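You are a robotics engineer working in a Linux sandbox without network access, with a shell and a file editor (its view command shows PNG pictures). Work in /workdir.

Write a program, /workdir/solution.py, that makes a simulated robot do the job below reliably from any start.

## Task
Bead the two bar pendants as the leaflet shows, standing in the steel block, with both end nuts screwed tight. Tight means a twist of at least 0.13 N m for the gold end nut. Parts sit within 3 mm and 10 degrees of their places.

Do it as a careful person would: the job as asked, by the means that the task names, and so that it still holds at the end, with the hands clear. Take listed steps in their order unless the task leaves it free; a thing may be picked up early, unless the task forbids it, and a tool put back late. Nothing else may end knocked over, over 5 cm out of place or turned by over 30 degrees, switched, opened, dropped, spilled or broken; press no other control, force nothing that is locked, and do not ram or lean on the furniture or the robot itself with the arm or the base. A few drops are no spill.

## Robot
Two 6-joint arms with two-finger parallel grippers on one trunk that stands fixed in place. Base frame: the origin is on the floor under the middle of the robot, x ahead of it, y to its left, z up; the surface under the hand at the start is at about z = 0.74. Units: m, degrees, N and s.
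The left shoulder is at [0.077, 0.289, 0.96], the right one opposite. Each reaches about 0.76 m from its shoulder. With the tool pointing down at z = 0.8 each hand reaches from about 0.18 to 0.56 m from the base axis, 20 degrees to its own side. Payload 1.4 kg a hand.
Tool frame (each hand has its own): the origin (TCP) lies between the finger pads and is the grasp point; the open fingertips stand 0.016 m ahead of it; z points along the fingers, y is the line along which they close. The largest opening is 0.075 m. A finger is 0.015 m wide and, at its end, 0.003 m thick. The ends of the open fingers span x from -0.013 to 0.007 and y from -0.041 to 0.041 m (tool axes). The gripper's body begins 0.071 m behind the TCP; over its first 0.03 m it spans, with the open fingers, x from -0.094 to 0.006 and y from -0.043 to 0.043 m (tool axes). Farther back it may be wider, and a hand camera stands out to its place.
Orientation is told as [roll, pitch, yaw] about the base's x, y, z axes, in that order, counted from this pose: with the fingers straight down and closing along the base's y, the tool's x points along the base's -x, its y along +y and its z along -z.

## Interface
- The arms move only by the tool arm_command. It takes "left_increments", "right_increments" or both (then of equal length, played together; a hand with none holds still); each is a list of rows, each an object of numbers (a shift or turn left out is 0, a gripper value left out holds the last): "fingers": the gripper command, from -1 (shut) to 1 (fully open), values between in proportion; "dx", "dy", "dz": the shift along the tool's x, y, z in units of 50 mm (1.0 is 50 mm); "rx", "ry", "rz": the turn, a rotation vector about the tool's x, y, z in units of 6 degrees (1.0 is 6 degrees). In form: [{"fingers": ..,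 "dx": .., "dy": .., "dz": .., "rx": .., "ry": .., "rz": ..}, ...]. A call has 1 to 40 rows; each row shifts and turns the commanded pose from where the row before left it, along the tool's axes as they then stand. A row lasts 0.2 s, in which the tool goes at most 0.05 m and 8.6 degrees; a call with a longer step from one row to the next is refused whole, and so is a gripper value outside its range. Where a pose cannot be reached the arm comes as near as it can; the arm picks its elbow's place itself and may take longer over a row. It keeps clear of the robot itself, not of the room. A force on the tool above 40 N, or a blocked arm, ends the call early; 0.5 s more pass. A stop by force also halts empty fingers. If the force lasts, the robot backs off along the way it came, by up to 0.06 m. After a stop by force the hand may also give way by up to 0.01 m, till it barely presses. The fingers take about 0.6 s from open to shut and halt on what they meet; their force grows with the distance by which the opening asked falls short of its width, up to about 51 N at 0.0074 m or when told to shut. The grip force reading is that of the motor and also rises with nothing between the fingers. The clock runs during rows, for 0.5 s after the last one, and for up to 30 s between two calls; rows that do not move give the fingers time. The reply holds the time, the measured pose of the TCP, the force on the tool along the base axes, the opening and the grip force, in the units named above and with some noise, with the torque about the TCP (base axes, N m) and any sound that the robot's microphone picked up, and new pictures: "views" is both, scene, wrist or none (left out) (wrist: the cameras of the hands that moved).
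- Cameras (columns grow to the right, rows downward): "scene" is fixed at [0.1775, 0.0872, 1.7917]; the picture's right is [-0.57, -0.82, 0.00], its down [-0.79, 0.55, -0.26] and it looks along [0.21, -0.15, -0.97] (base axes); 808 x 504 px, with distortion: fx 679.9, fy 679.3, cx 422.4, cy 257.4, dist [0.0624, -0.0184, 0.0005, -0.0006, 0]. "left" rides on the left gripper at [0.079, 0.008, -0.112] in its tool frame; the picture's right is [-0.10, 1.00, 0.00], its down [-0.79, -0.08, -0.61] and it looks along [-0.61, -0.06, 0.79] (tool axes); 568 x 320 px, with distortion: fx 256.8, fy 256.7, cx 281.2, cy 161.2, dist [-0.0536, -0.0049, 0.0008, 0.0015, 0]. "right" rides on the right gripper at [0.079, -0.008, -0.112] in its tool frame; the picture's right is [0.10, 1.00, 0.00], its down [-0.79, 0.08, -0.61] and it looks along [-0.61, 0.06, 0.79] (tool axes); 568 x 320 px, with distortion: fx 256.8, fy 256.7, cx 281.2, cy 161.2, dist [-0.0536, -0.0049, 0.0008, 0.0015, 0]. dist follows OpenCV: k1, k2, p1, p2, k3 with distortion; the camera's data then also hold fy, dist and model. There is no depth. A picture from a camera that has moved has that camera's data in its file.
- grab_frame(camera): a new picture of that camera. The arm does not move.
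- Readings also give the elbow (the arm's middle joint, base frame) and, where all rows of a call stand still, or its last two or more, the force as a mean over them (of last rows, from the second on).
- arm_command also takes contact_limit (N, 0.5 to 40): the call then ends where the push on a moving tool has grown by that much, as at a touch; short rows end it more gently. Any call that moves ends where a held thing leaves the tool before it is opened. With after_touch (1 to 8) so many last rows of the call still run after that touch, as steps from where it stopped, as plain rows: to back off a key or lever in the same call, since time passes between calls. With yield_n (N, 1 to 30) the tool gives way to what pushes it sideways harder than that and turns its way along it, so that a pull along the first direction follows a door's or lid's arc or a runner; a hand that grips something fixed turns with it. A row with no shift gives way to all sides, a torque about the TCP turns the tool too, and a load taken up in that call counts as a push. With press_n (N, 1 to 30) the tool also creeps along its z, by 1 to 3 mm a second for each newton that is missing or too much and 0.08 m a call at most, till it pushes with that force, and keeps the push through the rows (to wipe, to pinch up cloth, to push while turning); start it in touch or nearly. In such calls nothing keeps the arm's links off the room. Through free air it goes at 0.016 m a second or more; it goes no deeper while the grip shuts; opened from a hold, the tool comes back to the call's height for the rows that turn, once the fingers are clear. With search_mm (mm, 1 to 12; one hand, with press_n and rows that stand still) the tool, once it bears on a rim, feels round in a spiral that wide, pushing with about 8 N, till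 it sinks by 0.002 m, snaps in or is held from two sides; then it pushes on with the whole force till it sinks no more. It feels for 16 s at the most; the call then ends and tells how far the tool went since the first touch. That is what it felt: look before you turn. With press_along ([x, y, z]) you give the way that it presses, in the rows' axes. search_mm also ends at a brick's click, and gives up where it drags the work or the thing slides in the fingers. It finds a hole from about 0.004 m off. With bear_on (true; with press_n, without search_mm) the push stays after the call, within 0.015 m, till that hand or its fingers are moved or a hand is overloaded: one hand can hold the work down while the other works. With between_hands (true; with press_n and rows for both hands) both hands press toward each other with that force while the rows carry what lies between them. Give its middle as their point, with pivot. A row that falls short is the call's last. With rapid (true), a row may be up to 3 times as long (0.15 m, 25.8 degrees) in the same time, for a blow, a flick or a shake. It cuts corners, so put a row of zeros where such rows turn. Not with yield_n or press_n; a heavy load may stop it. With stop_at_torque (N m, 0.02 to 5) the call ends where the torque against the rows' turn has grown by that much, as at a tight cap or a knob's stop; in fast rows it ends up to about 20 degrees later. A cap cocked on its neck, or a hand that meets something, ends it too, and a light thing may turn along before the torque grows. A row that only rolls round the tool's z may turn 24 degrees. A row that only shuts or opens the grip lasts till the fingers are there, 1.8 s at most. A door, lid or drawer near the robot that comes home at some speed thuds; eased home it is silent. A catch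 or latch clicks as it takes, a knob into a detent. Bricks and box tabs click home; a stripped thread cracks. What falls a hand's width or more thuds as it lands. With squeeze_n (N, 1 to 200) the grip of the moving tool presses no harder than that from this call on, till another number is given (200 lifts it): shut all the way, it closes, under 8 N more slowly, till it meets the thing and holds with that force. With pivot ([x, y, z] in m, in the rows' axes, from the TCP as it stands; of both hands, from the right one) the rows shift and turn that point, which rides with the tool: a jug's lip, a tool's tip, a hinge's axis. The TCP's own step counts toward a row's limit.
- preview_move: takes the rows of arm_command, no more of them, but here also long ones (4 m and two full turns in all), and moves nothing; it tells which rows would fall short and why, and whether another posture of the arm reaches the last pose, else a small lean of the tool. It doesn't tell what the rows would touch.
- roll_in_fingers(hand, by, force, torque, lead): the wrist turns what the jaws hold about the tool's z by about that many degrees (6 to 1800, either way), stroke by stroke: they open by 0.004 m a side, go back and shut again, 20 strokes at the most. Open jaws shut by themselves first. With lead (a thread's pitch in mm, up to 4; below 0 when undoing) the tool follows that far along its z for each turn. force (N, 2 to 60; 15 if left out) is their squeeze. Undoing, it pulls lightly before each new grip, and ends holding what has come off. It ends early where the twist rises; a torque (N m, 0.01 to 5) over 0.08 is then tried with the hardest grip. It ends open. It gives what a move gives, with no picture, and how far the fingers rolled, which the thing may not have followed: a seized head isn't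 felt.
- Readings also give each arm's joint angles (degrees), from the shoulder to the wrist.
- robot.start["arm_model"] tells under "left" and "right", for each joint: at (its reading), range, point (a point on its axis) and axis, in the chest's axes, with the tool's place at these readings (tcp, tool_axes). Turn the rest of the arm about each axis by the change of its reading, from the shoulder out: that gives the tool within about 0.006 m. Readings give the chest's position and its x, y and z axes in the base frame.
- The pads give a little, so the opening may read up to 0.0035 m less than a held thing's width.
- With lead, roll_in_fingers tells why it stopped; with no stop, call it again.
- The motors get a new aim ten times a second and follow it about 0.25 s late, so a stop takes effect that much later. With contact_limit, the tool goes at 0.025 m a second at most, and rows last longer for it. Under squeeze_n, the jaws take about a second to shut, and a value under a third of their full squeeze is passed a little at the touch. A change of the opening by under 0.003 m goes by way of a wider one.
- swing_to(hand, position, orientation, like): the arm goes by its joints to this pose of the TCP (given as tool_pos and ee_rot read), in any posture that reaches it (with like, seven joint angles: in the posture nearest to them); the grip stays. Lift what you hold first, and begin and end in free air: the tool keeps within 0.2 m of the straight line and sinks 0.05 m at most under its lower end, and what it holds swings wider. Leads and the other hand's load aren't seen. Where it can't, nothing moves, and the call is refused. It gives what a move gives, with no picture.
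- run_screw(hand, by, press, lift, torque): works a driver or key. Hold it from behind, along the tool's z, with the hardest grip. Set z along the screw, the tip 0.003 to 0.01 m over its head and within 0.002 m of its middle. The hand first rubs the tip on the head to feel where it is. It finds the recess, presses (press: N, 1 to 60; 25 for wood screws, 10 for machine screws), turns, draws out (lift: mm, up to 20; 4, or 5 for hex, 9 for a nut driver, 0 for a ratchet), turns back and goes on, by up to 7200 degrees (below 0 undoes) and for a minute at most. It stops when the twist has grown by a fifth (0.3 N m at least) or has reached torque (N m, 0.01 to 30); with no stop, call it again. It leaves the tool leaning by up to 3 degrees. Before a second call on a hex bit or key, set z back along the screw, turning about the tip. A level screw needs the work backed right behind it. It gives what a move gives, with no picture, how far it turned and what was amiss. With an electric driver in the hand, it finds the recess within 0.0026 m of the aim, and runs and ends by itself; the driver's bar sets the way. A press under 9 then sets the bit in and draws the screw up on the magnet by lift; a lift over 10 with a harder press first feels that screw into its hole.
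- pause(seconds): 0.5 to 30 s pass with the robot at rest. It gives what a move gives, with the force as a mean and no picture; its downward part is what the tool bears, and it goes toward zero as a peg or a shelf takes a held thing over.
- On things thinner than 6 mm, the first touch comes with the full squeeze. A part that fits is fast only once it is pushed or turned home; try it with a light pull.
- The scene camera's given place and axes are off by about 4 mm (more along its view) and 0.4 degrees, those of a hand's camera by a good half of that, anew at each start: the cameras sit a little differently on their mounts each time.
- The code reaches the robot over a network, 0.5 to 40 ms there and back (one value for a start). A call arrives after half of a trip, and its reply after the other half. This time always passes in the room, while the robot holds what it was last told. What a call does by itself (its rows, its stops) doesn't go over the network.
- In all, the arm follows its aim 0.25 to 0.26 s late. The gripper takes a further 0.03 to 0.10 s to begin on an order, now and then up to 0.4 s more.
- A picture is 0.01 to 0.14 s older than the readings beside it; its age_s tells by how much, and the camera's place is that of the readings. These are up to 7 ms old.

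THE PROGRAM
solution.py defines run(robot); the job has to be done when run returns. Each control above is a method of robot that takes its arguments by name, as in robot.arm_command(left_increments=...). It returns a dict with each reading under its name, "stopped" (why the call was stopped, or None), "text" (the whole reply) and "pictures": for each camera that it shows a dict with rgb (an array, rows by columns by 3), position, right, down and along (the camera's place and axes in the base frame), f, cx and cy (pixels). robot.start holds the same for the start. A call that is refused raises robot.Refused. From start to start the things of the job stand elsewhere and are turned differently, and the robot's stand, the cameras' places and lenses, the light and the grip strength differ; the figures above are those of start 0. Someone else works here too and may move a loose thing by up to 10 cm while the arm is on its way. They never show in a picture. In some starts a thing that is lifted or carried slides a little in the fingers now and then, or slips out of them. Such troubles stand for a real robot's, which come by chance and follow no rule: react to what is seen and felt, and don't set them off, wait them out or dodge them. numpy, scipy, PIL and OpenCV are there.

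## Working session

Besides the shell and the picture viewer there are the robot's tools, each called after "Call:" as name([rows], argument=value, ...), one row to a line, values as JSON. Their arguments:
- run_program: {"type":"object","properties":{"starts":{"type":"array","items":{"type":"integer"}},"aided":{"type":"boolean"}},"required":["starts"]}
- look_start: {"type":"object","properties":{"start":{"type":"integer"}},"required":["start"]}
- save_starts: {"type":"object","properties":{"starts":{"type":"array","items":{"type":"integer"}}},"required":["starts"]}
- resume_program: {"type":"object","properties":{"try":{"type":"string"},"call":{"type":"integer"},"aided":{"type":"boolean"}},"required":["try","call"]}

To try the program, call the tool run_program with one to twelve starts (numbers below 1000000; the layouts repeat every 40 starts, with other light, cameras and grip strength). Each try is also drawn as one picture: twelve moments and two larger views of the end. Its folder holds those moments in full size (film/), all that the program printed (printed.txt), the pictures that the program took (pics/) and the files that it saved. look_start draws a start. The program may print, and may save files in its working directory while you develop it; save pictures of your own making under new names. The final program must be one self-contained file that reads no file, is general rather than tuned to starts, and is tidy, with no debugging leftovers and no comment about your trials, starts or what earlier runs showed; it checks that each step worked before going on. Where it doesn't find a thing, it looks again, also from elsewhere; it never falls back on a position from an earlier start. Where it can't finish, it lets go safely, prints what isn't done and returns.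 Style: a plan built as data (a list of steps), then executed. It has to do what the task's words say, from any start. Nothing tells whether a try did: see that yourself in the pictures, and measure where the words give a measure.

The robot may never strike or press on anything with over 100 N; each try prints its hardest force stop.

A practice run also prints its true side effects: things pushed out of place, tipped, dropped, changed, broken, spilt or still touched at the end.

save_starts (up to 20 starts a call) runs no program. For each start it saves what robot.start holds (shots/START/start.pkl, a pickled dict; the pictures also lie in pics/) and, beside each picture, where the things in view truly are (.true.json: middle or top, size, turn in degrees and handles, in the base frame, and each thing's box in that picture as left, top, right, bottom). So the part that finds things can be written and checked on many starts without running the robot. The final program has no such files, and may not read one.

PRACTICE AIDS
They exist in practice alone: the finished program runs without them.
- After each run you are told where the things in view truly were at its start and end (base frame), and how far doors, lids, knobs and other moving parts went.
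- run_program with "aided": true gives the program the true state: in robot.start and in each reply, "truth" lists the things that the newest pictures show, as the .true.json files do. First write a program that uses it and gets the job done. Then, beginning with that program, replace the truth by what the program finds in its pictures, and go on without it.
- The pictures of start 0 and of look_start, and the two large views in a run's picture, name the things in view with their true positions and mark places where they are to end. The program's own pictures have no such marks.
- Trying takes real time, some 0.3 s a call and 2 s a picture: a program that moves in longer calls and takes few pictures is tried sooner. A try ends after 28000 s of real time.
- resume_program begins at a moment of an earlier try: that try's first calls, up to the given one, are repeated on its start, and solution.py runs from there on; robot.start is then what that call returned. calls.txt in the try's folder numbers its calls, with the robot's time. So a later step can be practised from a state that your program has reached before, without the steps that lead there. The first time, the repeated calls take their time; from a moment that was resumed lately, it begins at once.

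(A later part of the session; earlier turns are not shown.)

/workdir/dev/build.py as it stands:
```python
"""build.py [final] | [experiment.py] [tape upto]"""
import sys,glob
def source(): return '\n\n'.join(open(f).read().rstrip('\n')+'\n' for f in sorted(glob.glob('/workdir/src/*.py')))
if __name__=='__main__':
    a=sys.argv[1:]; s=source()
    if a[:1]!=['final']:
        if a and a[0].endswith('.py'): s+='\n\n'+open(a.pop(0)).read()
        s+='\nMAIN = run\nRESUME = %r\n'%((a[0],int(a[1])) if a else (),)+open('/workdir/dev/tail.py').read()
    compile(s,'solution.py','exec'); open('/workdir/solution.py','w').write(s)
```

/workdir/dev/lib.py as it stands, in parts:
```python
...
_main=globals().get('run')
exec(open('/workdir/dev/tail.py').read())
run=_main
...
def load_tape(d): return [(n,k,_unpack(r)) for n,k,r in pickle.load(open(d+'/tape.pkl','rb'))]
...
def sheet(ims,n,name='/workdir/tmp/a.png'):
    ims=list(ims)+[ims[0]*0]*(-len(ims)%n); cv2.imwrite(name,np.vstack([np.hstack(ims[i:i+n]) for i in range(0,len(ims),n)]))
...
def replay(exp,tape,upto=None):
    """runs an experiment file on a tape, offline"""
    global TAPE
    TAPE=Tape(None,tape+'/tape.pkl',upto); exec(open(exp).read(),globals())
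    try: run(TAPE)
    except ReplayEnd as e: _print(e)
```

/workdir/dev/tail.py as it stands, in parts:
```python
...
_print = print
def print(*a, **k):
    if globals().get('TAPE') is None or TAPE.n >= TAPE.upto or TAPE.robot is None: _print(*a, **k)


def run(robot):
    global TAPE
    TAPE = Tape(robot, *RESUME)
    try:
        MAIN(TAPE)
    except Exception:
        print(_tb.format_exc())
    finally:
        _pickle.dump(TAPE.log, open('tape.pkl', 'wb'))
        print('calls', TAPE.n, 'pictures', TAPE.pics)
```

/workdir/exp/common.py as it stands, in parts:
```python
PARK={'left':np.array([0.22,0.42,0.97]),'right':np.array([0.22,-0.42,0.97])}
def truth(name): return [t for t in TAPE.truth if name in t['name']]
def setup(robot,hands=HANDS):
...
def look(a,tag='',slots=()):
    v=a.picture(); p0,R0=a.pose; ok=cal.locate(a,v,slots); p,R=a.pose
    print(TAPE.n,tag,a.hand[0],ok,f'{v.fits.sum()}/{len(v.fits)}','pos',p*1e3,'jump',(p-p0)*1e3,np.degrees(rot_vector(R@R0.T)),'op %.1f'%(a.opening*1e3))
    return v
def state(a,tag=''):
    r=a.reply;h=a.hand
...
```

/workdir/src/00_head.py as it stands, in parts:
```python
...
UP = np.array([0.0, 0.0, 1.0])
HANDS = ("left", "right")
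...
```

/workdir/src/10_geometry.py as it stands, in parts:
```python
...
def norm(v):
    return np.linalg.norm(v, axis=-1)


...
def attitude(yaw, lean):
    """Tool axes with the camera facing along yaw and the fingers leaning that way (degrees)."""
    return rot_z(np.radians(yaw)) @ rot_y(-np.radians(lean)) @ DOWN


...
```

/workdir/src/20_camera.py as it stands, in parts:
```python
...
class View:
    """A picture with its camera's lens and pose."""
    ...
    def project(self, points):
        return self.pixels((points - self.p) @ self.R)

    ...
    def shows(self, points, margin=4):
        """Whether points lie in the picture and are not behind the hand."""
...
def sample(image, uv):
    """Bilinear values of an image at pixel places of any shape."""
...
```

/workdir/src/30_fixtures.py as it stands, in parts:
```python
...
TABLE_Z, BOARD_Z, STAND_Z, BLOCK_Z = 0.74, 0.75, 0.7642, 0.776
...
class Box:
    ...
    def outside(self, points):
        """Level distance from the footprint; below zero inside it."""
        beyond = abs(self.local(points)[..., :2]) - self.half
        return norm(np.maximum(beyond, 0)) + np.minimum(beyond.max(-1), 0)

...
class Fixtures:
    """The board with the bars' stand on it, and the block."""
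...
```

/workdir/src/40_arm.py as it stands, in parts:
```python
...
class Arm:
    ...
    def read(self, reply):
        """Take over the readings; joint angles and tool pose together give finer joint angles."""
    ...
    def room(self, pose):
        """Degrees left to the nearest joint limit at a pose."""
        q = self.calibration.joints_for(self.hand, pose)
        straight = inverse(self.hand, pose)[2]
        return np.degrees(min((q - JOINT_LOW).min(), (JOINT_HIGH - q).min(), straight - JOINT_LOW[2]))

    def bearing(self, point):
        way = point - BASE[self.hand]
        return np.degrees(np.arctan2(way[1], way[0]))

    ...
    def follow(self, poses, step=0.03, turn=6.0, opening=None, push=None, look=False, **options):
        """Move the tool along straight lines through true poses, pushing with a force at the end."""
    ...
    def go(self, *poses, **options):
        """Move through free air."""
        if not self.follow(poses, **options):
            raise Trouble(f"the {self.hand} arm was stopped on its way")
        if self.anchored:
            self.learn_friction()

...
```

View /workdir/tmp/a.png

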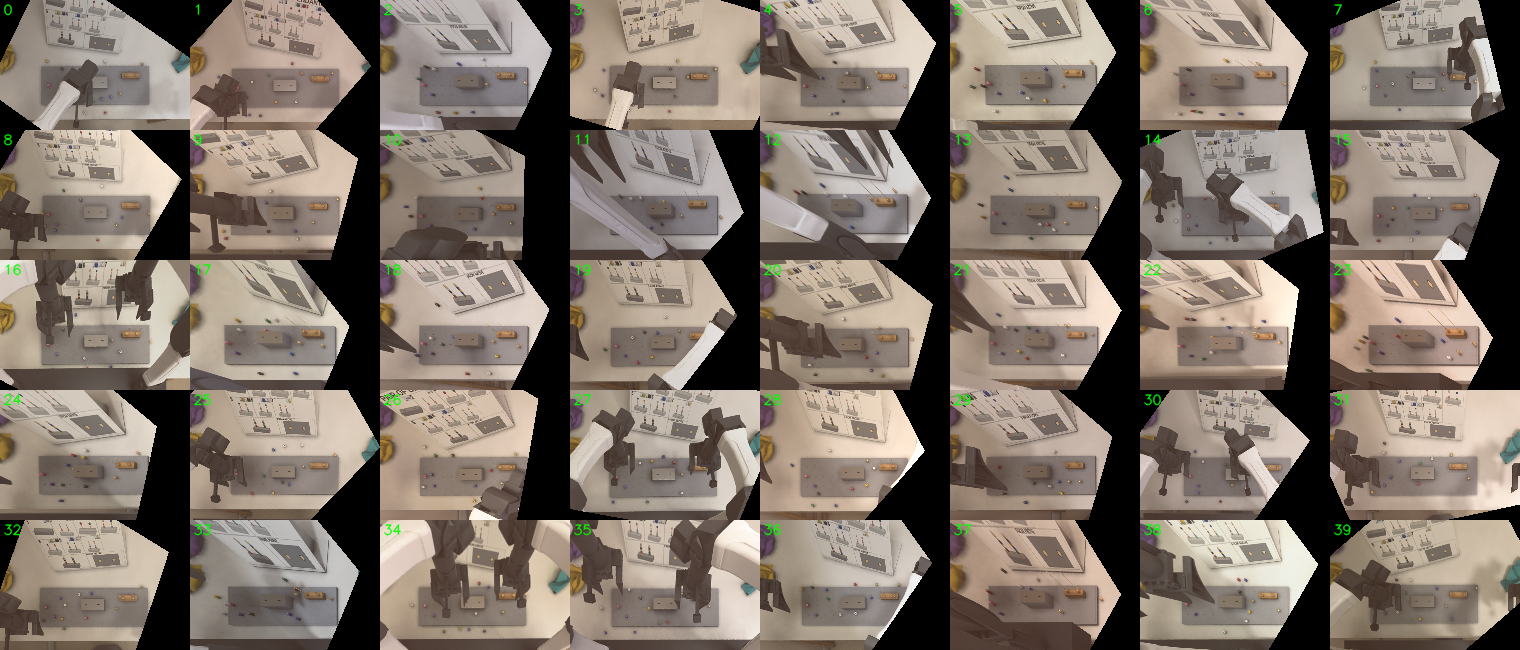

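```bash
cd /workdir && python3 - <<'E'
exec(open('dev/lib.py').read())
T=load_tape('runs/013_start2'); seen={}
for n,k,r in T:
    for t in r.get('truth') or []:
        if not t['name'].endswith(('bead','nut','bar')): seen[t['name']]=t
for t in seen.values(): print(t)
E
cat > exp/e11.py <<'E'
def run(robot):
    import pickle
    B=setup(robot); a=arms['right']; l=arms['left']; out=[]
    a.go((np.array([.36,-.1,.93]),attitude(0,0)),opening=.03,look=True); look(a)
    for q,yaw,ln in (([.34,.04,.99],-90,50),([.30,.0,1.0],-90,55),([.42,.02,1.0],-120,45)):
        l.go((np.array(q),attitude(yaw,ln)),opening=.075,look=True); v=look(l,'side'); out.append((v.__dict__,a.pose))
    l.go((PARK['left'],attitude(30,5)))
    views=[]
    for h,arm in arms.items():
        s=1 if h=='left' else -1
        for off,yaw,ln in (([-.06,.22*s,.99],0,0),([-.02,.06*s,.99],-25*s,10),([-.1,.10*s,1.0],-70*s,-10),([-.05,.25*s,.97],70*s,0)):
            p=B+off; p[0]=max(p[0],.27)
            if arm.room((p,attitude(yaw,ln)))<2: continue
            arm.follow([(p,attitude(yaw,ln))],opening=.075,look=True,step=.045,turn=8); v=look(arm,'survey',HANDS); views.append((v.__dict__,TAPE.truth))
        arm.go((PARK[h],attitude(arm.bearing(PARK[h]),5)))
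    pickle.dump((out,views),open('out.pkl','wb')); print(truth('leaflet'))
E
cat exp/common.py exp/e11.py > tmp/e.py; python3 dev/build.py tmp/e.py
```

```text
{'name': 'steel beading block', 'centre': [0.385, 0.0, 0.763], 'size': [0.13, 0.064, 0.026], 'yaw': -90.0, 'tilt': 0, 'foot_top_z': [0.75, 0.776]}
{'name': 'grey beading board', 'centre': [0.375, 0.0, 0.752], 'size': [0.62, 0.22, 0.024], 'yaw': -90.0, 'tilt': 0, 'foot_top_z': [0.74, 0.764]}
{'name': 'yellow polishing cloth', 'centre': [0.54, 0.527, 0.757], 'corners': [[0.617, 0.482, 0.741], [0.603, 0.612, 0.741], [0.442, 0.549, 0.741], [0.514, 0.467, 0.753]], 'top_z': 0.797}
{'name': 'teal display cloth', 'centre': [0.555, -0.535, 0.766], 'corners': [[0.634, -0.559, 0.771], [0.501, -0.445, 0.759], [0.444, -0.481, 0.752], [0.594, -0.587, 0.783]], 'top_z': 0.806}
{'name': 'leaflet', 'centre': [0.666, 0.0, 0.873], 'size': [0.42, 0.193, 0.265], 'yaw': -90.0, 'tilt': 0, 'foot_top_z': [0.74, 1.005]}
```

Call:
run_program(starts=[16,18,20,27,31,37], aided=true)

```text
start 16: the program ran to its end; ended at 48 s after 16 calls; force stops 0; side effects: none; picture: runs/015_start16/film.png
truly, at the start (base frame, m): gold pendant bar middle [0.375, -0.27, 0.79], turned -90.0 degrees; red bead middle [0.192, -0.049, 0.746], turned -145.0 degrees; white bead middle [0.243, -0.034, 0.756], turned 63.0 degrees; black bead middle [0.184, 0.148, 0.746], turned 86.0 degrees; white bead middle [0.278, -0.239, 0.756], turned -13.0 degrees; gold pendant bar middle [0.375, -0.33, 0.79], turned -90.0 degrees; green bead middle [0.411, 0.084, 0.756], turned 6.0 degrees; blue bead middle [0.498, 0.012, 0.746], turned -95.0 degrees; yellow bead middle [0.432, 0.05, 0.756], turned 2.0 degrees; blue bead middle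 [0.198, -0.189, 0.746], turned 81.0 degrees; gold end nut middle [0.346, -0.192, 0.758], turned -31.0 degrees; gold end nut middle [0.338, -0.418, 0.746], turned -180.0 degrees; purple bead middle [0.27, 0.122, 0.756], turned -90.0 degrees; steel beading block middle [0.335, -0.1, 0.763], turned -90.0 degrees; pink bead middle [0.325, 0.17, 0.756], turned -90.0 degrees; grey beading board middle [0.325, -0.1, 0.752], turned -90.0 degrees
truly, at the end (base frame, m): gold pendant bar middle [0.375, -0.27, 0.79], turned -90.0 degrees; red bead middle [0.192, -0.049, 0.746], turned -145.0 degrees; white bead middle [0.243, -0.034, 0.756], turned 63.0 degrees; white bead middle [0.278, -0.239, 0.756], turned -13.0 degrees; gold pendant bar middle [0.375, -0.33, 0.79], turned -90.0 degrees; green bead middle [0.411, 0.084, 0.756], turned 6.0 degrees; blue bead middle [0.498, 0.012, 0.746], turned -95.0 degrees; yellow bead middle [0.432, 0.05, 0.756], turned 2.0 degrees; blue bead middle [0.198, -0.189, 0.746], turned 81.0 degrees; gold end nut middle [0.346, -0.192, 0.758], turned -31.0 degrees; gold end nut middle [0.338, -0.418, 0.746], turned -180.0 degrees; steel beading block middle [0.335, -0.1, 0.763], turned -90.0 degrees; grey beading board middle [0.325, -0.1, 0.752], turned -90.0 degrees; leaflet middle [0.637, -0.129, 0.873], turned -88.0 degrees; purple bead middle [0.27, 0.122, 0.756], turned -90.0 degrees; pink bead middle [0.325, 0.17, 0.756], turned -90.0 degrees
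5 cal True l True 265/278 pos [238.27  28.05 934.59] jump [4.6  8.7  5.15] [-0.73  2.94  3.9 ] op 39.5
6 cal True l True 134/205 pos [ 265.4  -100.09  896.81] jump [-1.13 -2.33 -2.12] [-0.52  0.43 -0.55] op 19.9
7 cal True l True 272/395 pos [293.07 -43.55 881.11] jump [-0.86  4.11  3.16] [-0.53  0.07 -0.06] op 30.1
9 cal True r True 384/390 pos [ 237.64 -224.99  931.44] jump [ 3.95 -4.78  3.63] [-1.54  0.29  0.15] op 39.9
10 cal True r True 404/408 pos [ 265.03 -104.71  898.39] jump [ 2.79 -1.91  1.11] [-0.14 -0.18  0.17] op 20.1
11 cal True r True 241/241 pos [ 296.3  -149.48  879.76] jump [-0.05  0.35 -0.07] [-0.01  0.04  0.21] op 29.9
13  r True 300/306 pos [362.93 -99.34 935.47] jump [0.73 1.14 5.22] [-0.06 -0.36 -0.32] op 29.9
14 side l True 92/96 pos [336.15  42.04 988.09] jump [-1.89  1.25 -0.35] [ 0.48  1.25 -0.2 ] op 73.9
15 side l True 49/53 pos [ 299.44    1.36 1001.49] jump [-0.44  0.19 -1.21] [ 0.09  0.27 -0.12] op 73.9
Traceback (most recent call last):
  File "solution.py", line 885, in run
    MAIN(TAPE)
    ~~~~^^^^^^
  File "solution.py", line 808, in run
    l.go((np.array(q),attitude(yaw,ln)),opening=.075,look=True); v=look(l,'side'); out.append((v.__dict__,a.pose))
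    ~~~~^^^^^^^^^^^^^^^^^^^^^^^^^^^^^^^^^^^^^^^^^^^^^^^^^^^^^^^
  File "solution.py", line 745, in go
    raise Trouble(f"the {self.hand} arm was stopped on its way")
<run_path>.Trouble: the left arm was stopped on its way

calls 16 pictures 10

start 18: the program ran to its end; ended at 46 s after 16 calls; force stops 0; side effects: none; picture: runs/015_start18/film.png
truly, at the start (base frame, m): gold pendant bar middle [0.525, -0.22, 0.79], turned -90.0 degrees; red bead middle [0.31, -0.012, 0.746], turned 70.0 degrees; white bead middle [0.505, 0.174, 0.756], turned -95.0 degrees; black bead middle [0.707, 0.163, 0.746], turned 106.0 degrees; white bead middle [0.312, -0.141, 0.746], turned 131.0 degrees; gold pendant bar middle [0.525, -0.28, 0.79], turned -90.0 degrees; green bead middle [0.472, 0.116, 0.756], turned 174.0 degrees; blue bead middle [0.512, 0.048, 0.756], turned -164.0 degrees; yellow bead middle [0.406, -0.197, 0.756], turned -108.0 degrees; blue bead middle [0.409, 0.258, 0.756], turned 115.0 degrees; gold end nut middle [0.488, -0.175, 0.758], turned -57.0 degrees; gold end nut middle [0.461, -0.317, 0.758], turned -54.0 degrees; purple bead middle [0.42, 0.172, 0.756], turned -90.0 degrees; steel beading block middle [0.485, -0.05, 0.763], turned -90.0 degrees; grey beading board middle [0.475, -0.05, 0.752], turned -90.0 degrees; pink bead middle [0.475, 0.22, 0.756], turned -90.0 degrees
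truly, at the end (base frame, m): gold pendant bar middle [0.525, -0.22, 0.79], turned -90.0 degrees; red bead middle [0.31, -0.012, 0.746], turned 70.0 degrees; white bead middle [0.505, 0.174, 0.756], turned -95.0 degrees; black bead middle [0.707, 0.163, 0.746], turned 106.0 degrees; white bead middle [0.312, -0.141, 0.746], turned 131.0 degrees; gold pendant bar middle [0.525, -0.28, 0.79], turned -90.0 degrees; green bead middle [0.472, 0.116, 0.756], turned 174.0 degrees; blue bead middle [0.512, 0.048, 0.756], turned -164.0 degrees; yellow bead middle [0.406, -0.197, 0.756], turned -108.0 degrees; blue bead middle [0.409, 0.258, 0.756], turned 115.0 degrees; gold end nut middle [0.488, -0.175, 0.758], turned -57.0 degrees; gold end nut middle [0.461, -0.317, 0.758], turned -54.0 degrees; steel beading block middle [0.485, -0.05, 0.763], turned -90.0 degrees; grey beading board middle [0.475, -0.05, 0.752], turned -90.0 degrees; purple bead middle [0.42, 0.172, 0.756], turned -90.0 degrees; pink bead middle [0.475, 0.22, 0.756], turned -90.0 degrees
5 cal True l True 254/302 pos [390.46  68.2  937.35] jump [ 7.76 -1.81  8.24] [ 0.46 -2.76 -0.26] op 39.7
6 cal True l True 190/200 pos [413.6  -50.56 905.92] jump [-0.77 -0.98  5.23] [0.6  0.04 0.27] op 20.3
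7 cal True l True 333/355 pos [441.92  -1.7  881.96] jump [-3.48 -1.34  2.27] [1.29 0.53 0.14] op 30.0
9 cal True r True 386/395 pos [ 387.67 -170.6   938.81] jump [ 4.21 -1.88 10.14] [-0.1  -2.52 -1.89] op 39.9
10 cal True r True 372/393 pos [412.5  -48.56 902.28] jump [-1.19  1.5   1.77] [ 0.24 -0.02  0.12] op 20.0
11 cal True r True 253/255 pos [443.46 -99.78 879.09] jump [-1.67  0.79 -1.49] [-0.18  0.45  0.  ] op 29.8
13  r True 492/506 pos [359.43 -99.26 932.62] jump [-0.14  0.25  2.08] [-0.36 -0.19 -0.15] op 29.8
14 side l True 91/92 pos [340.08  39.63 990.49] jump [ 1.11 -0.64  2.82] [-0.1  -0.24 -0.1 ] op 74.3
15 side l True 32/33 pos [ 299.21    0.29 1000.41] jump [-0.15 -0.18 -0.2 ] [ 0.04  0.2  -0.02] op 74.3
Traceback (most recent call last):
  File "solution.py", line 885, in run
    MAIN(TAPE)
    ~~~~^^^^^^
  File "solution.py", line 808, in run
    l.go((np.array(q),attitude(yaw,ln)),opening=.075,look=True); v=look(l,'side'); out.append((v.__dict__,a.pose))
    ~~~~^^^^^^^^^^^^^^^^^^^^^^^^^^^^^^^^^^^^^^^^^^^^^^^^^^^^^^^
  File "solution.py", line 745, in go
    raise Trouble(f"the {self.hand} arm was stopped on its way")
<run_path>.Trouble: the left arm was stopped on its way

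calls 16 pictures 10

start 20: the program ran to its end; ended at 47 s after 16 calls; force stops 0; side effects: none; picture: runs/015_start20/film.png
truly, at the start (base frame, m): gold pendant bar middle [0.425, -0.12, 0.79], turned -90.0 degrees; red bead middle [0.317, -0.023, 0.756], turned -1.0 degrees; white bead middle [0.542, 0.117, 0.747], turned 88.0 degrees; black bead middle [0.222, 0.281, 0.746], turned 127.0 degrees; white bead middle [0.276, 0.294, 0.756], turned 31.0 degrees; gold pendant bar middle [0.425, -0.18, 0.79], turned -90.0 degrees; green bead middle [0.467, 0.26, 0.756], turned -147.0 degrees; blue bead middle [0.342, -0.086, 0.756], turned 129.0 degrees; yellow bead middle [0.211, -0.109, 0.746], turned -108.0 degrees; blue bead middle [0.244, -0.046, 0.746], turned -12.0 degrees; gold end nut middle [0.484, -0.097, 0.758], turned -22.0 degrees; gold end nut middle [0.424, -0.28, 0.747], turned -10.0 degrees; purple bead middle [0.32, 0.272, 0.756], turned -90.0 degrees; steel beading block middle [0.385, 0.05, 0.763], turned -90.0 degrees; grey beading board middle [0.375, 0.05, 0.752], turned -90.0 degrees; pink bead middle [0.375, 0.32, 0.756], turned -90.0 degrees
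truly, at the end (base frame, m): gold pendant bar middle [0.425, -0.12, 0.79], turned -90.0 degrees; red bead middle [0.317, -0.023, 0.756], turned -1.0 degrees; white bead middle [0.542, 0.117, 0.747], turned 88.0 degrees; gold pendant bar middle [0.425, -0.18, 0.79], turned -90.0 degrees; green bead middle [0.467, 0.26, 0.756], turned -147.0 degrees; blue bead middle [0.342, -0.086, 0.756], turned 129.0 degrees; yellow bead middle [0.211, -0.109, 0.746], turned -108.0 degrees; blue bead middle [0.244, -0.046, 0.746], turned -12.0 degrees; gold end nut middle [0.484, -0.097, 0.758], turned -22.0 degrees; gold end nut middle [0.424, -0.28, 0.747], turned -10.0 degrees; steel beading block middle [0.385, 0.05, 0.763], turned -90.0 degrees; grey beading board middle [0.375, 0.05, 0.752], turned -90.0 degrees; leaflet middle [0.709, 0.06, 0.873], turned -77.0 degrees; purple bead middle [0.32, 0.272, 0.756], turned -90.0 degrees; pink bead middle [0.375, 0.32, 0.756], turned -90.0 degrees
5 cal True l True 320/326 pos [288.41 175.9  933.44] jump [3.46 4.94 4.43] [0.74 1.59 0.92] op 40.4
6 cal True l True 196/200 pos [315.52  50.31 901.54] jump [ 1.28 -0.27  2.96] [-0.17 -0.34  0.04] op 20.0
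7 cal True l True 356/363 pos [347.25  99.04 879.96] jump [ 0.6  -1.43  0.03] [ 0.07 -0.19 -0.24] op 30.2
9 cal True r True 316/329 pos [285.71 -69.65 935.36] jump [2.26 1.58 8.51] [ 0.08 -3.39 -1.36] op 40.0
10 cal True r True 317/341 pos [313.36  49.19 898.51] jump [-0.42 -0.14  0.27] [-0.    0.01  0.13] op 20.2
11 cal True r True 202/217 pos [345.72  -0.63 879.26] jump [-0.3  -0.44  1.04] [-0.29  0.23  0.17] op 30.0
13  r True 299/304 pos [ 361.54 -100.1   931.49] jump [ 1.82 -0.5  -0.06] [ 0.07 -0.01 -0.42] op 30.0
14 side l True 51/52 pos [338.16  41.18 988.02] jump [-1.26  0.52  0.13] [-0.09  0.53 -0.  ] op 74.9
15 side l False 0/0 pos [ 298.64    1.46 1000.48] jump [ 0.09 -0.11 -0.01] [ 0.   -0.05 -0.02] op 74.9
Traceback (most recent call last):
  File "solution.py", line 885, in run
    MAIN(TAPE)
    ~~~~^^^^^^
  File "solution.py", line 808, in run
    l.go((np.array(q),attitude(yaw,ln)),opening=.075,look=True); v=look(l,'side'); out.append((v.__dict__,a.pose))
    ~~~~^^^^^^^^^^^^^^^^^^^^^^^^^^^^^^^^^^^^^^^^^^^^^^^^^^^^^^^
  File "solution.py", line 745, in go
    raise Trouble(f"the {self.hand} arm was stopped on its way")
<run_path>.Trouble: the left arm was stopped on its way

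calls 16 pictures 10

start 27: the program ran to its end; ended at 46 s after 16 calls; force stops 0; side effects: none; picture: runs/015_start27/film.png
truly, at the start (base frame, m): gold pendant bar middle [0.425, -0.27, 0.79], turned -90.0 degrees; red bead middle [0.458, -0.162, 0.756], turned -100.0 degrees; white bead middle [0.281, -0.203, 0.756], turned -16.0 degrees; black bead middle [0.533, 0.14, 0.746], turned -102.0 degrees; white bead middle [0.456, 0.036, 0.756], turned -79.0 degrees; gold pendant bar middle [0.425, -0.33, 0.79], turned -90.0 degrees; green bead middle [0.235, -0.006, 0.746], turned -97.0 degrees; blue bead middle [0.236, 0.194, 0.747], turned -60.0 degrees; yellow bead middle [0.468, -0.033, 0.756], turned -130.0 degrees; blue bead middle [0.497, -0.103, 0.747], turned 95.0 degrees; gold end nut middle [0.387, -0.205, 0.758], turned 45.0 degrees; gold end nut middle [0.482, -0.398, 0.758], turned 150.0 degrees; purple bead middle [0.32, 0.122, 0.756], turned -90.0 degrees; pink bead middle [0.375, 0.17, 0.756], turned -90.0 degrees; steel beading block middle [0.385, -0.1, 0.763], turned -90.0 degrees; grey beading board middle [0.375, -0.1, 0.752], turned -90.0 degrees
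truly, at the end (base frame, m): gold pendant bar middle [0.425, -0.27, 0.79], turned -90.0 degrees; red bead middle [0.458, -0.162, 0.756], turned -100.0 degrees; white bead middle [0.281, -0.203, 0.756], turned -16.0 degrees; black bead middle [0.533, 0.14, 0.746], turned -102.0 degrees; white bead middle [0.456, 0.036, 0.756], turned -79.0 degrees; gold pendant bar middle [0.425, -0.33, 0.79], turned -90.0 degrees; green bead middle [0.235, -0.006, 0.746], turned -97.0 degrees; blue bead middle [0.236, 0.194, 0.747], turned -60.0 degrees; yellow bead middle [0.468, -0.033, 0.756], turned -130.0 degrees; blue bead middle [0.497, -0.103, 0.747], turned 95.0 degrees; gold end nut middle [0.387, -0.205, 0.758], turned 45.0 degrees; gold end nut middle [0.482, -0.398, 0.758], turned 150.0 degrees; steel beading block middle [0.385, -0.1, 0.763], turned -90.0 degrees; grey beading board middle [0.375, -0.1, 0.752], turned -90.0 degrees; purple bead middle [0.32, 0.122, 0.756], turned -90.0 degrees; pink bead middle [0.375, 0.17, 0.756], turned -90.0 degrees
5 cal True l True 242/265 pos [287.52  22.53 938.96] jump [4.92 2.9  8.93] [-1.2   1.32 -0.36] op 40.1
6 cal True l True 197/198 pos [316.46 -97.01 900.15] jump [1.2  1.35 0.91] [-0.31 -0.59 -0.48] op 20.0
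7 cal True l True 372/382 pos [344.35 -47.48 879.95] jump [-0.79  1.15  1.01] [ 0.11  0.15 -0.51] op 30.0
9 cal True r True 390/395 pos [ 287.23 -219.34  935.48] jump [2.6  0.83 7.53] [ 0.02 -1.94 -0.14] op 39.9
10 cal True r True 392/403 pos [ 314.28 -102.23  897.76] jump [ 1.21 -0.02  0.49] [ 0.1  -0.24  0.07] op 20.1
11 cal True r True 251/251 pos [ 346.98 -149.46  879.31] jump [-0.78  0.01 -0.62] [-0.16 -0.3  -0.01] op 30.2
13  r True 336/348 pos [360.08 -95.92 933.06] jump [1.18 1.64 3.58] [-0.02 -0.4  -0.33] op 30.2
14 side l True 90/91 pos [339.91  40.99 987.07] jump [ 1.3   1.51 -0.3 ] [-0.12  0.65  0.15] op 74.9
15 side l True 47/49 pos [299.52  -0.63 998.87] jump [-0.36 -0.07 -1.14] [ 0.09  0.28 -0.03] op 74.9
Traceback (most recent call last):
  File "solution.py", line 885, in run
    MAIN(TAPE)
    ~~~~^^^^^^
  File "solution.py", line 808, in run
    l.go((np.array(q),attitude(yaw,ln)),opening=.075,look=True); v=look(l,'side'); out.append((v.__dict__,a.pose))
    ~~~~^^^^^^^^^^^^^^^^^^^^^^^^^^^^^^^^^^^^^^^^^^^^^^^^^^^^^^^
  File "solution.py", line 745, in go
    raise Trouble(f"the {self.hand} arm was stopped on its way")
<run_path>.Trouble: the left arm was stopped on its way

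calls 16 pictures 10

start 31: the program ran to its end; ended at 45 s after 16 calls; force stops 0; side effects: none; picture: runs/015_start31/film.png
truly, at the start (base frame, m): gold pendant bar middle [0.475, -0.12, 0.79], turned -90.0 degrees; red bead middle [0.379, 0.079, 0.756], turned -112.0 degrees; white bead middle [0.521, -0.001, 0.756], turned -90.0 degrees; black bead middle [0.615, 0.275, 0.746], turned 77.0 degrees; white bead middle [0.56, 0.275, 0.746], turned -6.0 degrees; gold pendant bar middle [0.475, -0.18, 0.79], turned -90.0 degrees; green bead middle [0.497, 0.067, 0.756], turned 13.0 degrees; blue bead middle [0.415, 0.236, 0.756], turned 102.0 degrees; yellow bead middle [0.33, 0.341, 0.756], turned -91.0 degrees; blue bead middle [0.509, 0.187, 0.756], turned 77.0 degrees; gold end nut middle [0.55, -0.112, 0.746], turned -114.0 degrees; gold end nut middle [0.408, -0.209, 0.758], turned -141.0 degrees; purple bead middle [0.37, 0.272, 0.756], turned -90.0 degrees; pink bead middle [0.425, 0.32, 0.756], turned -90.0 degrees; steel beading block middle [0.435, 0.05, 0.763], turned -90.0 degrees; grey beading board middle [0.425, 0.05, 0.752], turned -90.0 degrees
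truly, at the end (base frame, m): gold pendant bar middle [0.475, -0.12, 0.79], turned -90.0 degrees; red bead middle [0.379, 0.079, 0.756], turned -112.0 degrees; white bead middle [0.521, -0.001, 0.756], turned -90.0 degrees; black bead middle [0.615, 0.275, 0.746], turned 77.0 degrees; white bead middle [0.56, 0.275, 0.746], turned -6.0 degrees; gold pendant bar middle [0.475, -0.18, 0.79], turned -90.0 degrees; green bead middle [0.497, 0.067, 0.756], turned 13.0 degrees; blue bead middle [0.415, 0.236, 0.756], turned 102.0 degrees; yellow bead middle [0.33, 0.341, 0.756], turned -91.0 degrees; blue bead middle [0.509, 0.187, 0.756], turned 77.0 degrees; gold end nut middle [0.55, -0.112, 0.746], turned -114.0 degrees; gold end nut middle [0.408, -0.209, 0.758], turned -141.0 degrees; steel beading block middle [0.435, 0.05, 0.763], turned -90.0 degrees; grey beading board middle [0.425, 0.05, 0.752], turned -90.0 degrees; purple bead middle [0.37, 0.272, 0.756], turned -90.0 degrees; pink bead middle [0.425, 0.32, 0.756], turned -90.0 degrees
5 cal True l True 265/330 pos [338.98 166.46 933.17] jump [ 6.39 -1.82  4.31] [-2.42  0.95 -2.25] op 40.0
6 cal True l True 138/213 pos [364.99  57.28 900.26] jump [0.57 6.61 0.8 ] [-0.52 -0.28  0.26] op 20.0
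7 cal True l True 295/355 pos [394.6  101.85 881.33] jump [-1.66  1.64  1.32] [-0.   -0.27 -0.59] op 29.9
9 cal True r True 331/352 pos [340.47 -76.65 937.93] jump [ 3.87 -5.42  9.32] [-0.02  2.99 -1.94] op 40.0
10 cal True r True 348/361 pos [363.94  47.66 901.87] jump [ 0.6  -1.63  0.85] [ 0.17 -0.13  0.39] op 20.2
11 cal True r True 210/227 pos [395.73  -0.62 878.32] jump [ 1.07 -0.25  0.08] [0.44 0.2  0.35] op 29.9
13  r True 391/435 pos [ 361.28 -101.46  927.84] jump [ 1.84 -0.99  0.47] [-0.26  0.06 -0.37] op 29.9
14 side l True 49/50 pos [337.75  42.08 988.25] jump [-0.49  1.51  0.1 ] [ 0.12 -0.16  0.06] op 75.2
15 side l False 0/0 pos [ 300.44   -0.3  1001.62] jump [ 0.03 -0.04 -0.11] [0.   0.03 0.01] op 75.2
Traceback (most recent call last):
  File "solution.py", line 885, in run
    MAIN(TAPE)
    ~~~~^^^^^^
  File "solution.py", line 808, in run
    l.go((np.array(q),attitude(yaw,ln)),opening=.075,look=True); v=look(l,'side'); out.append((v.__dict__,a.pose))
    ~~~~^^^^^^^^^^^^^^^^^^^^^^^^^^^^^^^^^^^^^^^^^^^^^^^^^^^^^^^
  File "solution.py", line 745, in go
    raise Trouble(f"the {self.hand} arm was stopped on its way")
<run_path>.Trouble: the left arm was stopped on its way

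calls 16 pictures 10

start 37: the program ran to its end; ended at 47 s after 16 calls; force stops 0; side effects: none; picture: runs/015_start37/film.png
truly, at the start (base frame, m): gold pendant bar middle [0.425, -0.27, 0.79], turned -90.0 degrees; red bead middle [0.44, 0.187, 0.756], turned -115.0 degrees; white bead middle [0.527, -0.064, 0.746], turned -152.0 degrees; black bead middle [0.575, 0.129, 0.746], turned 29.0 degrees; white bead middle [0.471, 0.011, 0.756], turned -57.0 degrees; gold pendant bar middle [0.425, -0.33, 0.79], turned -90.0 degrees; green bead middle [0.239, -0.209, 0.746], turned 103.0 degrees; blue bead middle [0.453, -0.048, 0.756], turned -9.0 degrees; yellow bead middle [0.241, 0.224, 0.746], turned 166.0 degrees; blue bead middle [0.255, -0.008, 0.746], turned 92.0 degrees; gold end nut middle [0.327, -0.219, 0.758], turned 171.0 degrees; gold end nut middle [0.412, -0.431, 0.747], turned -147.0 degrees; purple bead middle [0.32, 0.122, 0.756], turned -90.0 degrees; pink bead middle [0.375, 0.17, 0.756], turned -90.0 degrees; steel beading block middle [0.385, -0.1, 0.763], turned -90.0 degrees; grey beading board middle [0.375, -0.1, 0.752], turned -90.0 degrees
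truly, at the end (base frame, m): gold pendant bar middle [0.425, -0.27, 0.79], turned -90.0 degrees; red bead middle [0.44, 0.187, 0.756], turned -115.0 degrees; white bead middle [0.527, -0.064, 0.746], turned -152.0 degrees; black bead middle [0.575, 0.129, 0.746], turned 29.0 degrees; white bead middle [0.471, 0.011, 0.756], turned -57.0 degrees; gold pendant bar middle [0.425, -0.33, 0.79], turned -90.0 degrees; green bead middle [0.239, -0.209, 0.746], turned 103.0 degrees; blue bead middle [0.453, -0.048, 0.756], turned -9.0 degrees; gold end nut middle [0.327, -0.219, 0.758], turned 171.0 degrees; gold end nut middle [0.412, -0.431, 0.747], turned -147.0 degrees; steel beading block middle [0.385, -0.1, 0.763], turned -90.0 degrees; grey beading board middle [0.375, -0.1, 0.752], turned -90.0 degrees; purple bead middle [0.32, 0.122, 0.756], turned -90.0 degrees; pink bead middle [0.375, 0.17, 0.756], turned -90.0 degrees; leaflet middle [0.671, -0.123, 0.873], turned -93.0 degrees
5 cal True l True 236/257 pos [293.16  26.95 937.5 ] jump [9.16 7.79 8.94] [ 1.4   0.23 -0.77] op 40.1
6 cal True l True 201/203 pos [313.98 -97.86 902.89] jump [ 0.23 -0.06  1.79] [-0.26 -0.52 -0.65] op 19.8
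7 cal True l True 379/386 pos [344.   -49.84 878.06] jump [-0.46 -0.31  0.47] [ 0.23 -0.05 -0.4 ] op 30.0
9 cal True r True 389/390 pos [ 286.23 -221.93  932.71] jump [ 2.22 -2.08  4.91] [0.31 0.66 1.16] op 39.8
10 cal True r True 388/402 pos [ 318.4  -102.03  897.56] jump [ 4.27 -1.29  0.71] [-0.49 -0.19 -0.12] op 19.8
11 cal True r True 247/248 pos [ 346.28 -150.39  879.64] jump [0.19 0.17 0.62] [-0.04 -0.38  0.47] op 30.2
13  r True 344/347 pos [ 360.98 -100.56  934.61] jump [ 1.   -0.12  3.39] [-0.23 -0.23 -0.27] op 30.2
14 side l True 90/92 pos [337.77  42.16 986.67] jump [-0.32  1.37 -1.95] [-0.12  0.44  0.21] op 74.4
15 side l True 49/51 pos [ 299.1     0.58 1000.01] jump [-0.13 -0.28 -1.09] [0.05 0.26 0.02] op 74.4
Traceback (most recent call last):
  File "solution.py", line 885, in run
    MAIN(TAPE)
    ~~~~^^^^^^
  File "solution.py", line 808, in run
    l.go((np.array(q),attitude(yaw,ln)),opening=.075,look=True); v=look(l,'side'); out.append((v.__dict__,a.pose))
    ~~~~^^^^^^^^^^^^^^^^^^^^^^^^^^^^^^^^^^^^^^^^^^^^^^^^^^^^^^^
  File "solution.py", line 745, in go
    raise Trouble(f"the {self.hand} arm was stopped on its way")
<run_path>.Trouble: the left arm was stopped on its way

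calls 16 pictures 10
```

```bash
cd /workdir && python3 - <<'E'
s=open('/workdir/dev/tail.py').read()
s=s.replace("""    if globals().get('TAPE') is None or TAPE.n >= TAPE.upto or TAPE.robot is None: _print(*a, **k)
""","""    if globals().get('TAPE') is None or TAPE.robot is None: _print(*a, **k)
    elif TAPE.n >= TAPE.upto:
        with open('log.txt', 'a') as f: _print(*a, file=f)
""").replace("        print(_tb.format_exc())","        print(_tb.format_exc()); _print(_tb.format_exc()[-300:])").replace("        print('calls', TAPE.n","        _print('calls', TAPE.n")
open('/workdir/dev/tail.py','w').write(s)
E
cat > tmp/t.py <<'E'
exec(open('dev/lib.py').read())
V={}
s=open('exp/common.py').read().replace("    return v\n","    V[TAPE.n]=(v,arms['right'].pose if 'right' in arms else 0)\n    return v\n")+open('exp/e11.py').read()
open('tmp/e.py','w').write(s); print=lambda *a,**k:0
try: replay('tmp/e.py','runs/015_start18')
except Trouble: pass
print=_print
print([l for l in TAPE.log[16][2]['text'].split('\n') if 'reach' in l])
ims=[]
for n in (14,15):
    v,(P,R)=V[n]; im=cv2.resize(np.clip(v.rgb[...,::-1]*1.4,0,255).astype(np.uint8),None,fx=2.5,fy=2.5,interpolation=cv2.INTER_CUBIC)
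    for x in np.arange(-.12,.141,.02):
        for z in np.arange(-.2,.021,.02):
            u=v.project(P+R@[x,0,z])*2.5+.75; cv2.circle(im,(int(u[0]),int(u[1])),4 if abs(x)<1e-6 or abs(z)<1e-6 else 2,(0,255,0),-1)
    ims.append(im[::-1,::-1][:560,250:1150])
sheet(ims,2)
E
python3 tmp/t.py
```

```text
['left hand out of reach, approached as far as the arm can: row 7 (row 7: joint 4 at its end (1 is at the shoulder); short by 0.013 m and 4.0 degrees)']
```

View /workdir/tmp/a.png

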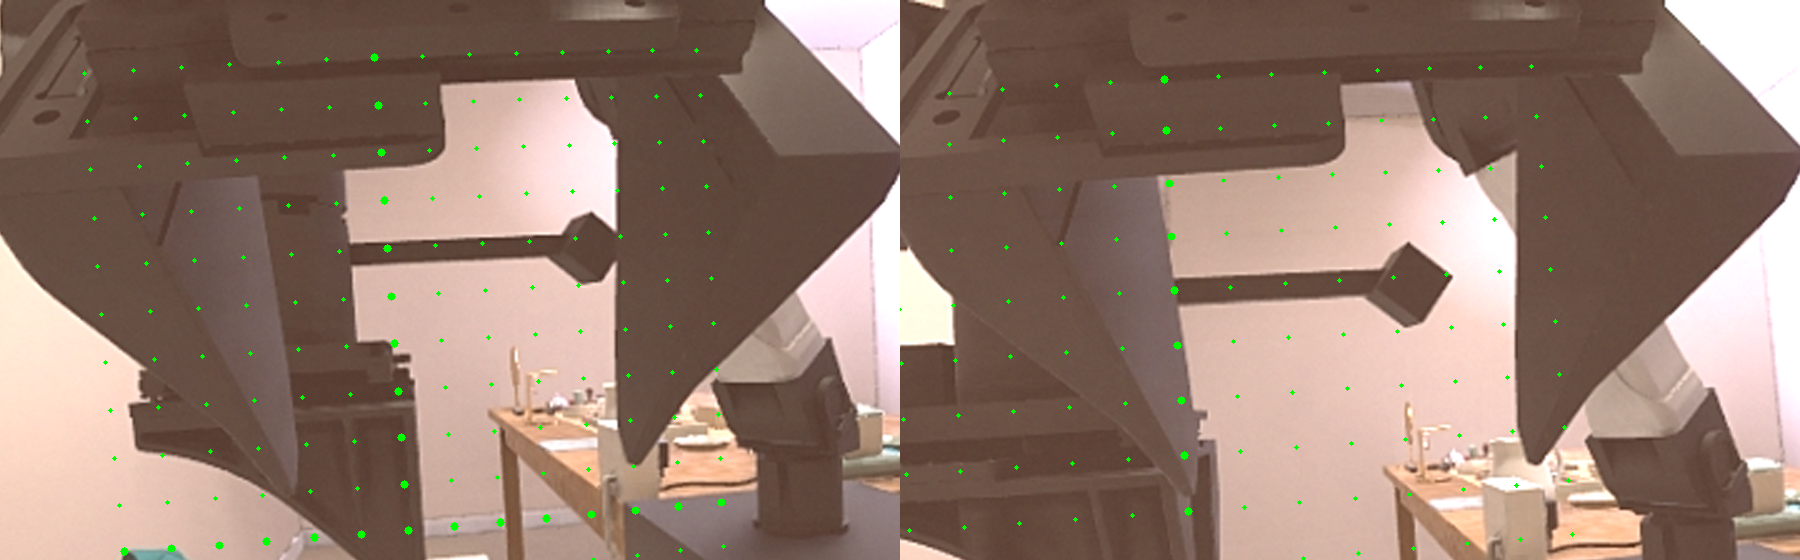

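```bash
cd /workdir && python3 - <<'E'
exec(open('dev/lib.py').read())
import re
from scipy.optimize import least_squares
O=pickle.load(open('runs/010_start2/prev.pkl','rb'))
bad=np.array(["robot's body" in t for p,R,t in O])
short=np.array([float(re.search(r'short by ([\d.]+) m',t)[1]) if b else 0 for (p,R,t),b in zip(O,bad)])
P=np.array([p for p,R,t in O])+short[:,None]*UP; R=np.array([R for p,R,t in O])
W=P+R@[-.044,0,-.166]; own=np.hypot(W[:,0]-.06,W[:,1]+.3)
k=(own>.2)&(P[:,1]>-.42); P,R,bad,short=P[k],R[k],bad[k],short[k]
def dist(c,xb,zb): return np.hypot(np.maximum(c[...,0]-xb,0),np.maximum(c[...,2]-zb,0))+np.minimum(np.maximum(c[...,0]-xb,c[...,2]-zb),0)
def model(v,parts=False):
    xb,zb=v[:2]
    cam=dist(P+R@[.086,-.008,-.117],xb,zb)-v[2]
    corners=np.array([[x,y,z] for x,z,w in ((.007,.016,v[3]),(-.006,.016,v[3]),(.007,-.055,v[4]),(-.092,-.055,v[4]),(.007,-.1,v[5]),(-.092,-.1,v[5])) for y in (-w,w)])
    t=np.linspace(0,1,6)[:,None,None,None]; pts=(corners[:,None]*t+corners[None]*(1-t)).reshape(-1,3)
    body=dist(P[:,None]+np.einsum('nij,kj->nki',R,pts),xb,zb).min(1)-v[6]
    return np.array([cam,body]) if parts else np.minimum(cam,body)
def res(v): d=model(v); return np.r_[np.where(bad,d,np.minimum(d,0)),(v[6]-.01)]
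r=least_squares(res,[.145,.85,.03,.04,.06,.045,.01],loss='soft_l1',f_scale=.001)
e=res(r.x)[:-1]; print(r.x*1e3,np.percentile(abs(e[bad]),[50,80,95,100])*1e3,np.bincount(model(r.x,True).argmin(0)[bad]), (e[~bad]*1e3).min())
for i in np.argsort(-abs(e))[:6]: print(bad[i],'%.1f'%(e[i]*1e3),P[i]*1e3,short[i],model(r.x,True)[:,i]*1e3)
E
cat >> src/30_fixtures.py <<'E'


def board_guesses(view, count=3):
    """The likeliest places of the board in a picture: a dark slab, with the orange stand on it."""
    cell, half = 0.004, 96
    x, y = np.meshgrid(np.arange(-0.15, 1.02, cell), np.arange(-0.75, 0.75, cell), indexing="ij")
    plane = np.dstack([x, y, np.full_like(x, BOARD_Z)])
    logs = np.log(sample(view.rgb.astype(np.float32), view.project(plane)) + 20)
    seen = view.shows(plane).astype(np.uint8)

    def slopes(image, seen=None):
        image = cv2.GaussianBlur(image.astype(np.float32), (0, 0), 1.2)
        field = np.dstack([cv2.Sobel(image, cv2.CV_32F, 1, 0), cv2.Sobel(image, cv2.CV_32F, 0, 1)]) / 8
        if seen is not None:
            field *= cv2.erode(seen, np.ones((7, 7)))[..., None] / (norm(field)[..., None] + 0.02)
        return field

    field = np.dstack([slopes(-logs.mean(2), seen), slopes(logs[..., 0] - logs[..., 2], seen)])
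    patch = np.dstack([*np.mgrid[-half:half + 1, -half:half + 1] * cell, np.zeros((2 * half + 1,) * 2)])
    yaws, scores = np.radians(np.arange(-24, 24.1, 1.5)), []
    for yaw in yaws:
        fixtures = Fixtures([0, 0, yaw])
        board, stand = (np.clip(0.5 - box.outside(patch) / cell, 0, 1)
                        for box in (fixtures.board, fixtures.stand))
        scores.append(cv2.matchTemplate(field, np.dstack([slopes(board), slopes(stand)]), cv2.TM_CCORR))
    scores, guesses = np.array(scores), []
    for _ in range(count):
        k, i, j = np.unravel_index(scores.argmax(), scores.shape)
        guesses.append(np.array([x[i + half, 0], y[0, j + half], yaws[k]]))
        scores[:, max(i - 8, 0):i + 9, max(j - 8, 0):j + 9] = -np.inf
    return guesses
E
python3 - <<'E'
exec(open('/workdir/dev/lib.py').read())
import time
L=pickle.load(open('/workdir/dev/layouts.pkl','rb')); E=[]; t=time.time()
for i in range(40):
    s=pickle.load(open(f'/workdir/shots/{i}/start.pkl','rb')); v=View(s['pictures']['scene'])
    B=np.array([t for t in L[i] if 'board' in t['name']][0]['centre'])*[1,1,0]
    g=board_guesses(v); E.append((g[0]-B)*[1e3,1e3,57.3])
    if norm(E[-1])>14: print(i,(np.array(g)-B)*[1e3,1e3,57.3])
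print(np.median(abs(np.array(E)),0),time.time()-t)
E
```

```text
[163.67 855.44  16.9   35.39  56.98   4.99   4.19] [ 0.76  1.89  4.43 35.52] [20 55] -16.635621952069673
True 35.5 [ 216.45 -310.14  866.64] 0.079 [116.04  35.52]
False -16.6 [263.32  89.34 766.32] 0.0 [154.39 -16.64]
True -7.4 [227.81  39.05 819.19] 0.036 [155.43  -7.37]
True -5.3 [208.39   1.12 835.59] 0.061 [149.64  -5.27]
True -5.0 [229.53 -81.67 817.78] 0.018 [149.28  -5.02]
True -4.2 [237.92 -27.69 822.27] 0.053 [147.63  -4.18]
5 [[ -3.   22.    1.5]
 [ -3.   70.    0. ]
 [ -7.  106.    0. ]]
7 [[ -1.  14.   0.]
 [ -1. -22.   0.]
 [ -1.  50.   0.]]
10 [[  3.   14.   -1.5]
 [ -1.   50.    0. ]
 [ -1.  -22.    0. ]]
12 [[   5.   -16.    -1.5]
 [   1.   -72.    -1.5]
 [  -7.  -156.     3. ]]
20 [[-13.  -16.    1.5]
 [-13.   20.    1.5]
 [-13.  -52.    1.5]]
22 [[  1.  14.   0.]
 [  1. -22.   0.]
 [  1.  50.   0.]]
23 [[-11. -16.   0.]
 [-11.  52.   0.]
 [-11.  88.   0.]]
27 [[-17.   14.    1.5]
 [-13.  -22.    1.5]
 [-17.   50.    1.5]]
30 [[ -5.  -16.    0. ]
 [ -5.  124.   -1.5]
 [ -5.   20.    0. ]]
34 [[ -9.  18.   0.]
 [ -9.  54.   0.]
 [ -9. -18.   0.]]
37 [[ -9.  -14.    0. ]
 [ 87.  -14.   -1.5]
 [ 91.   62.   -3. ]]
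[5. 8. 0.] 57.419841289520264
```

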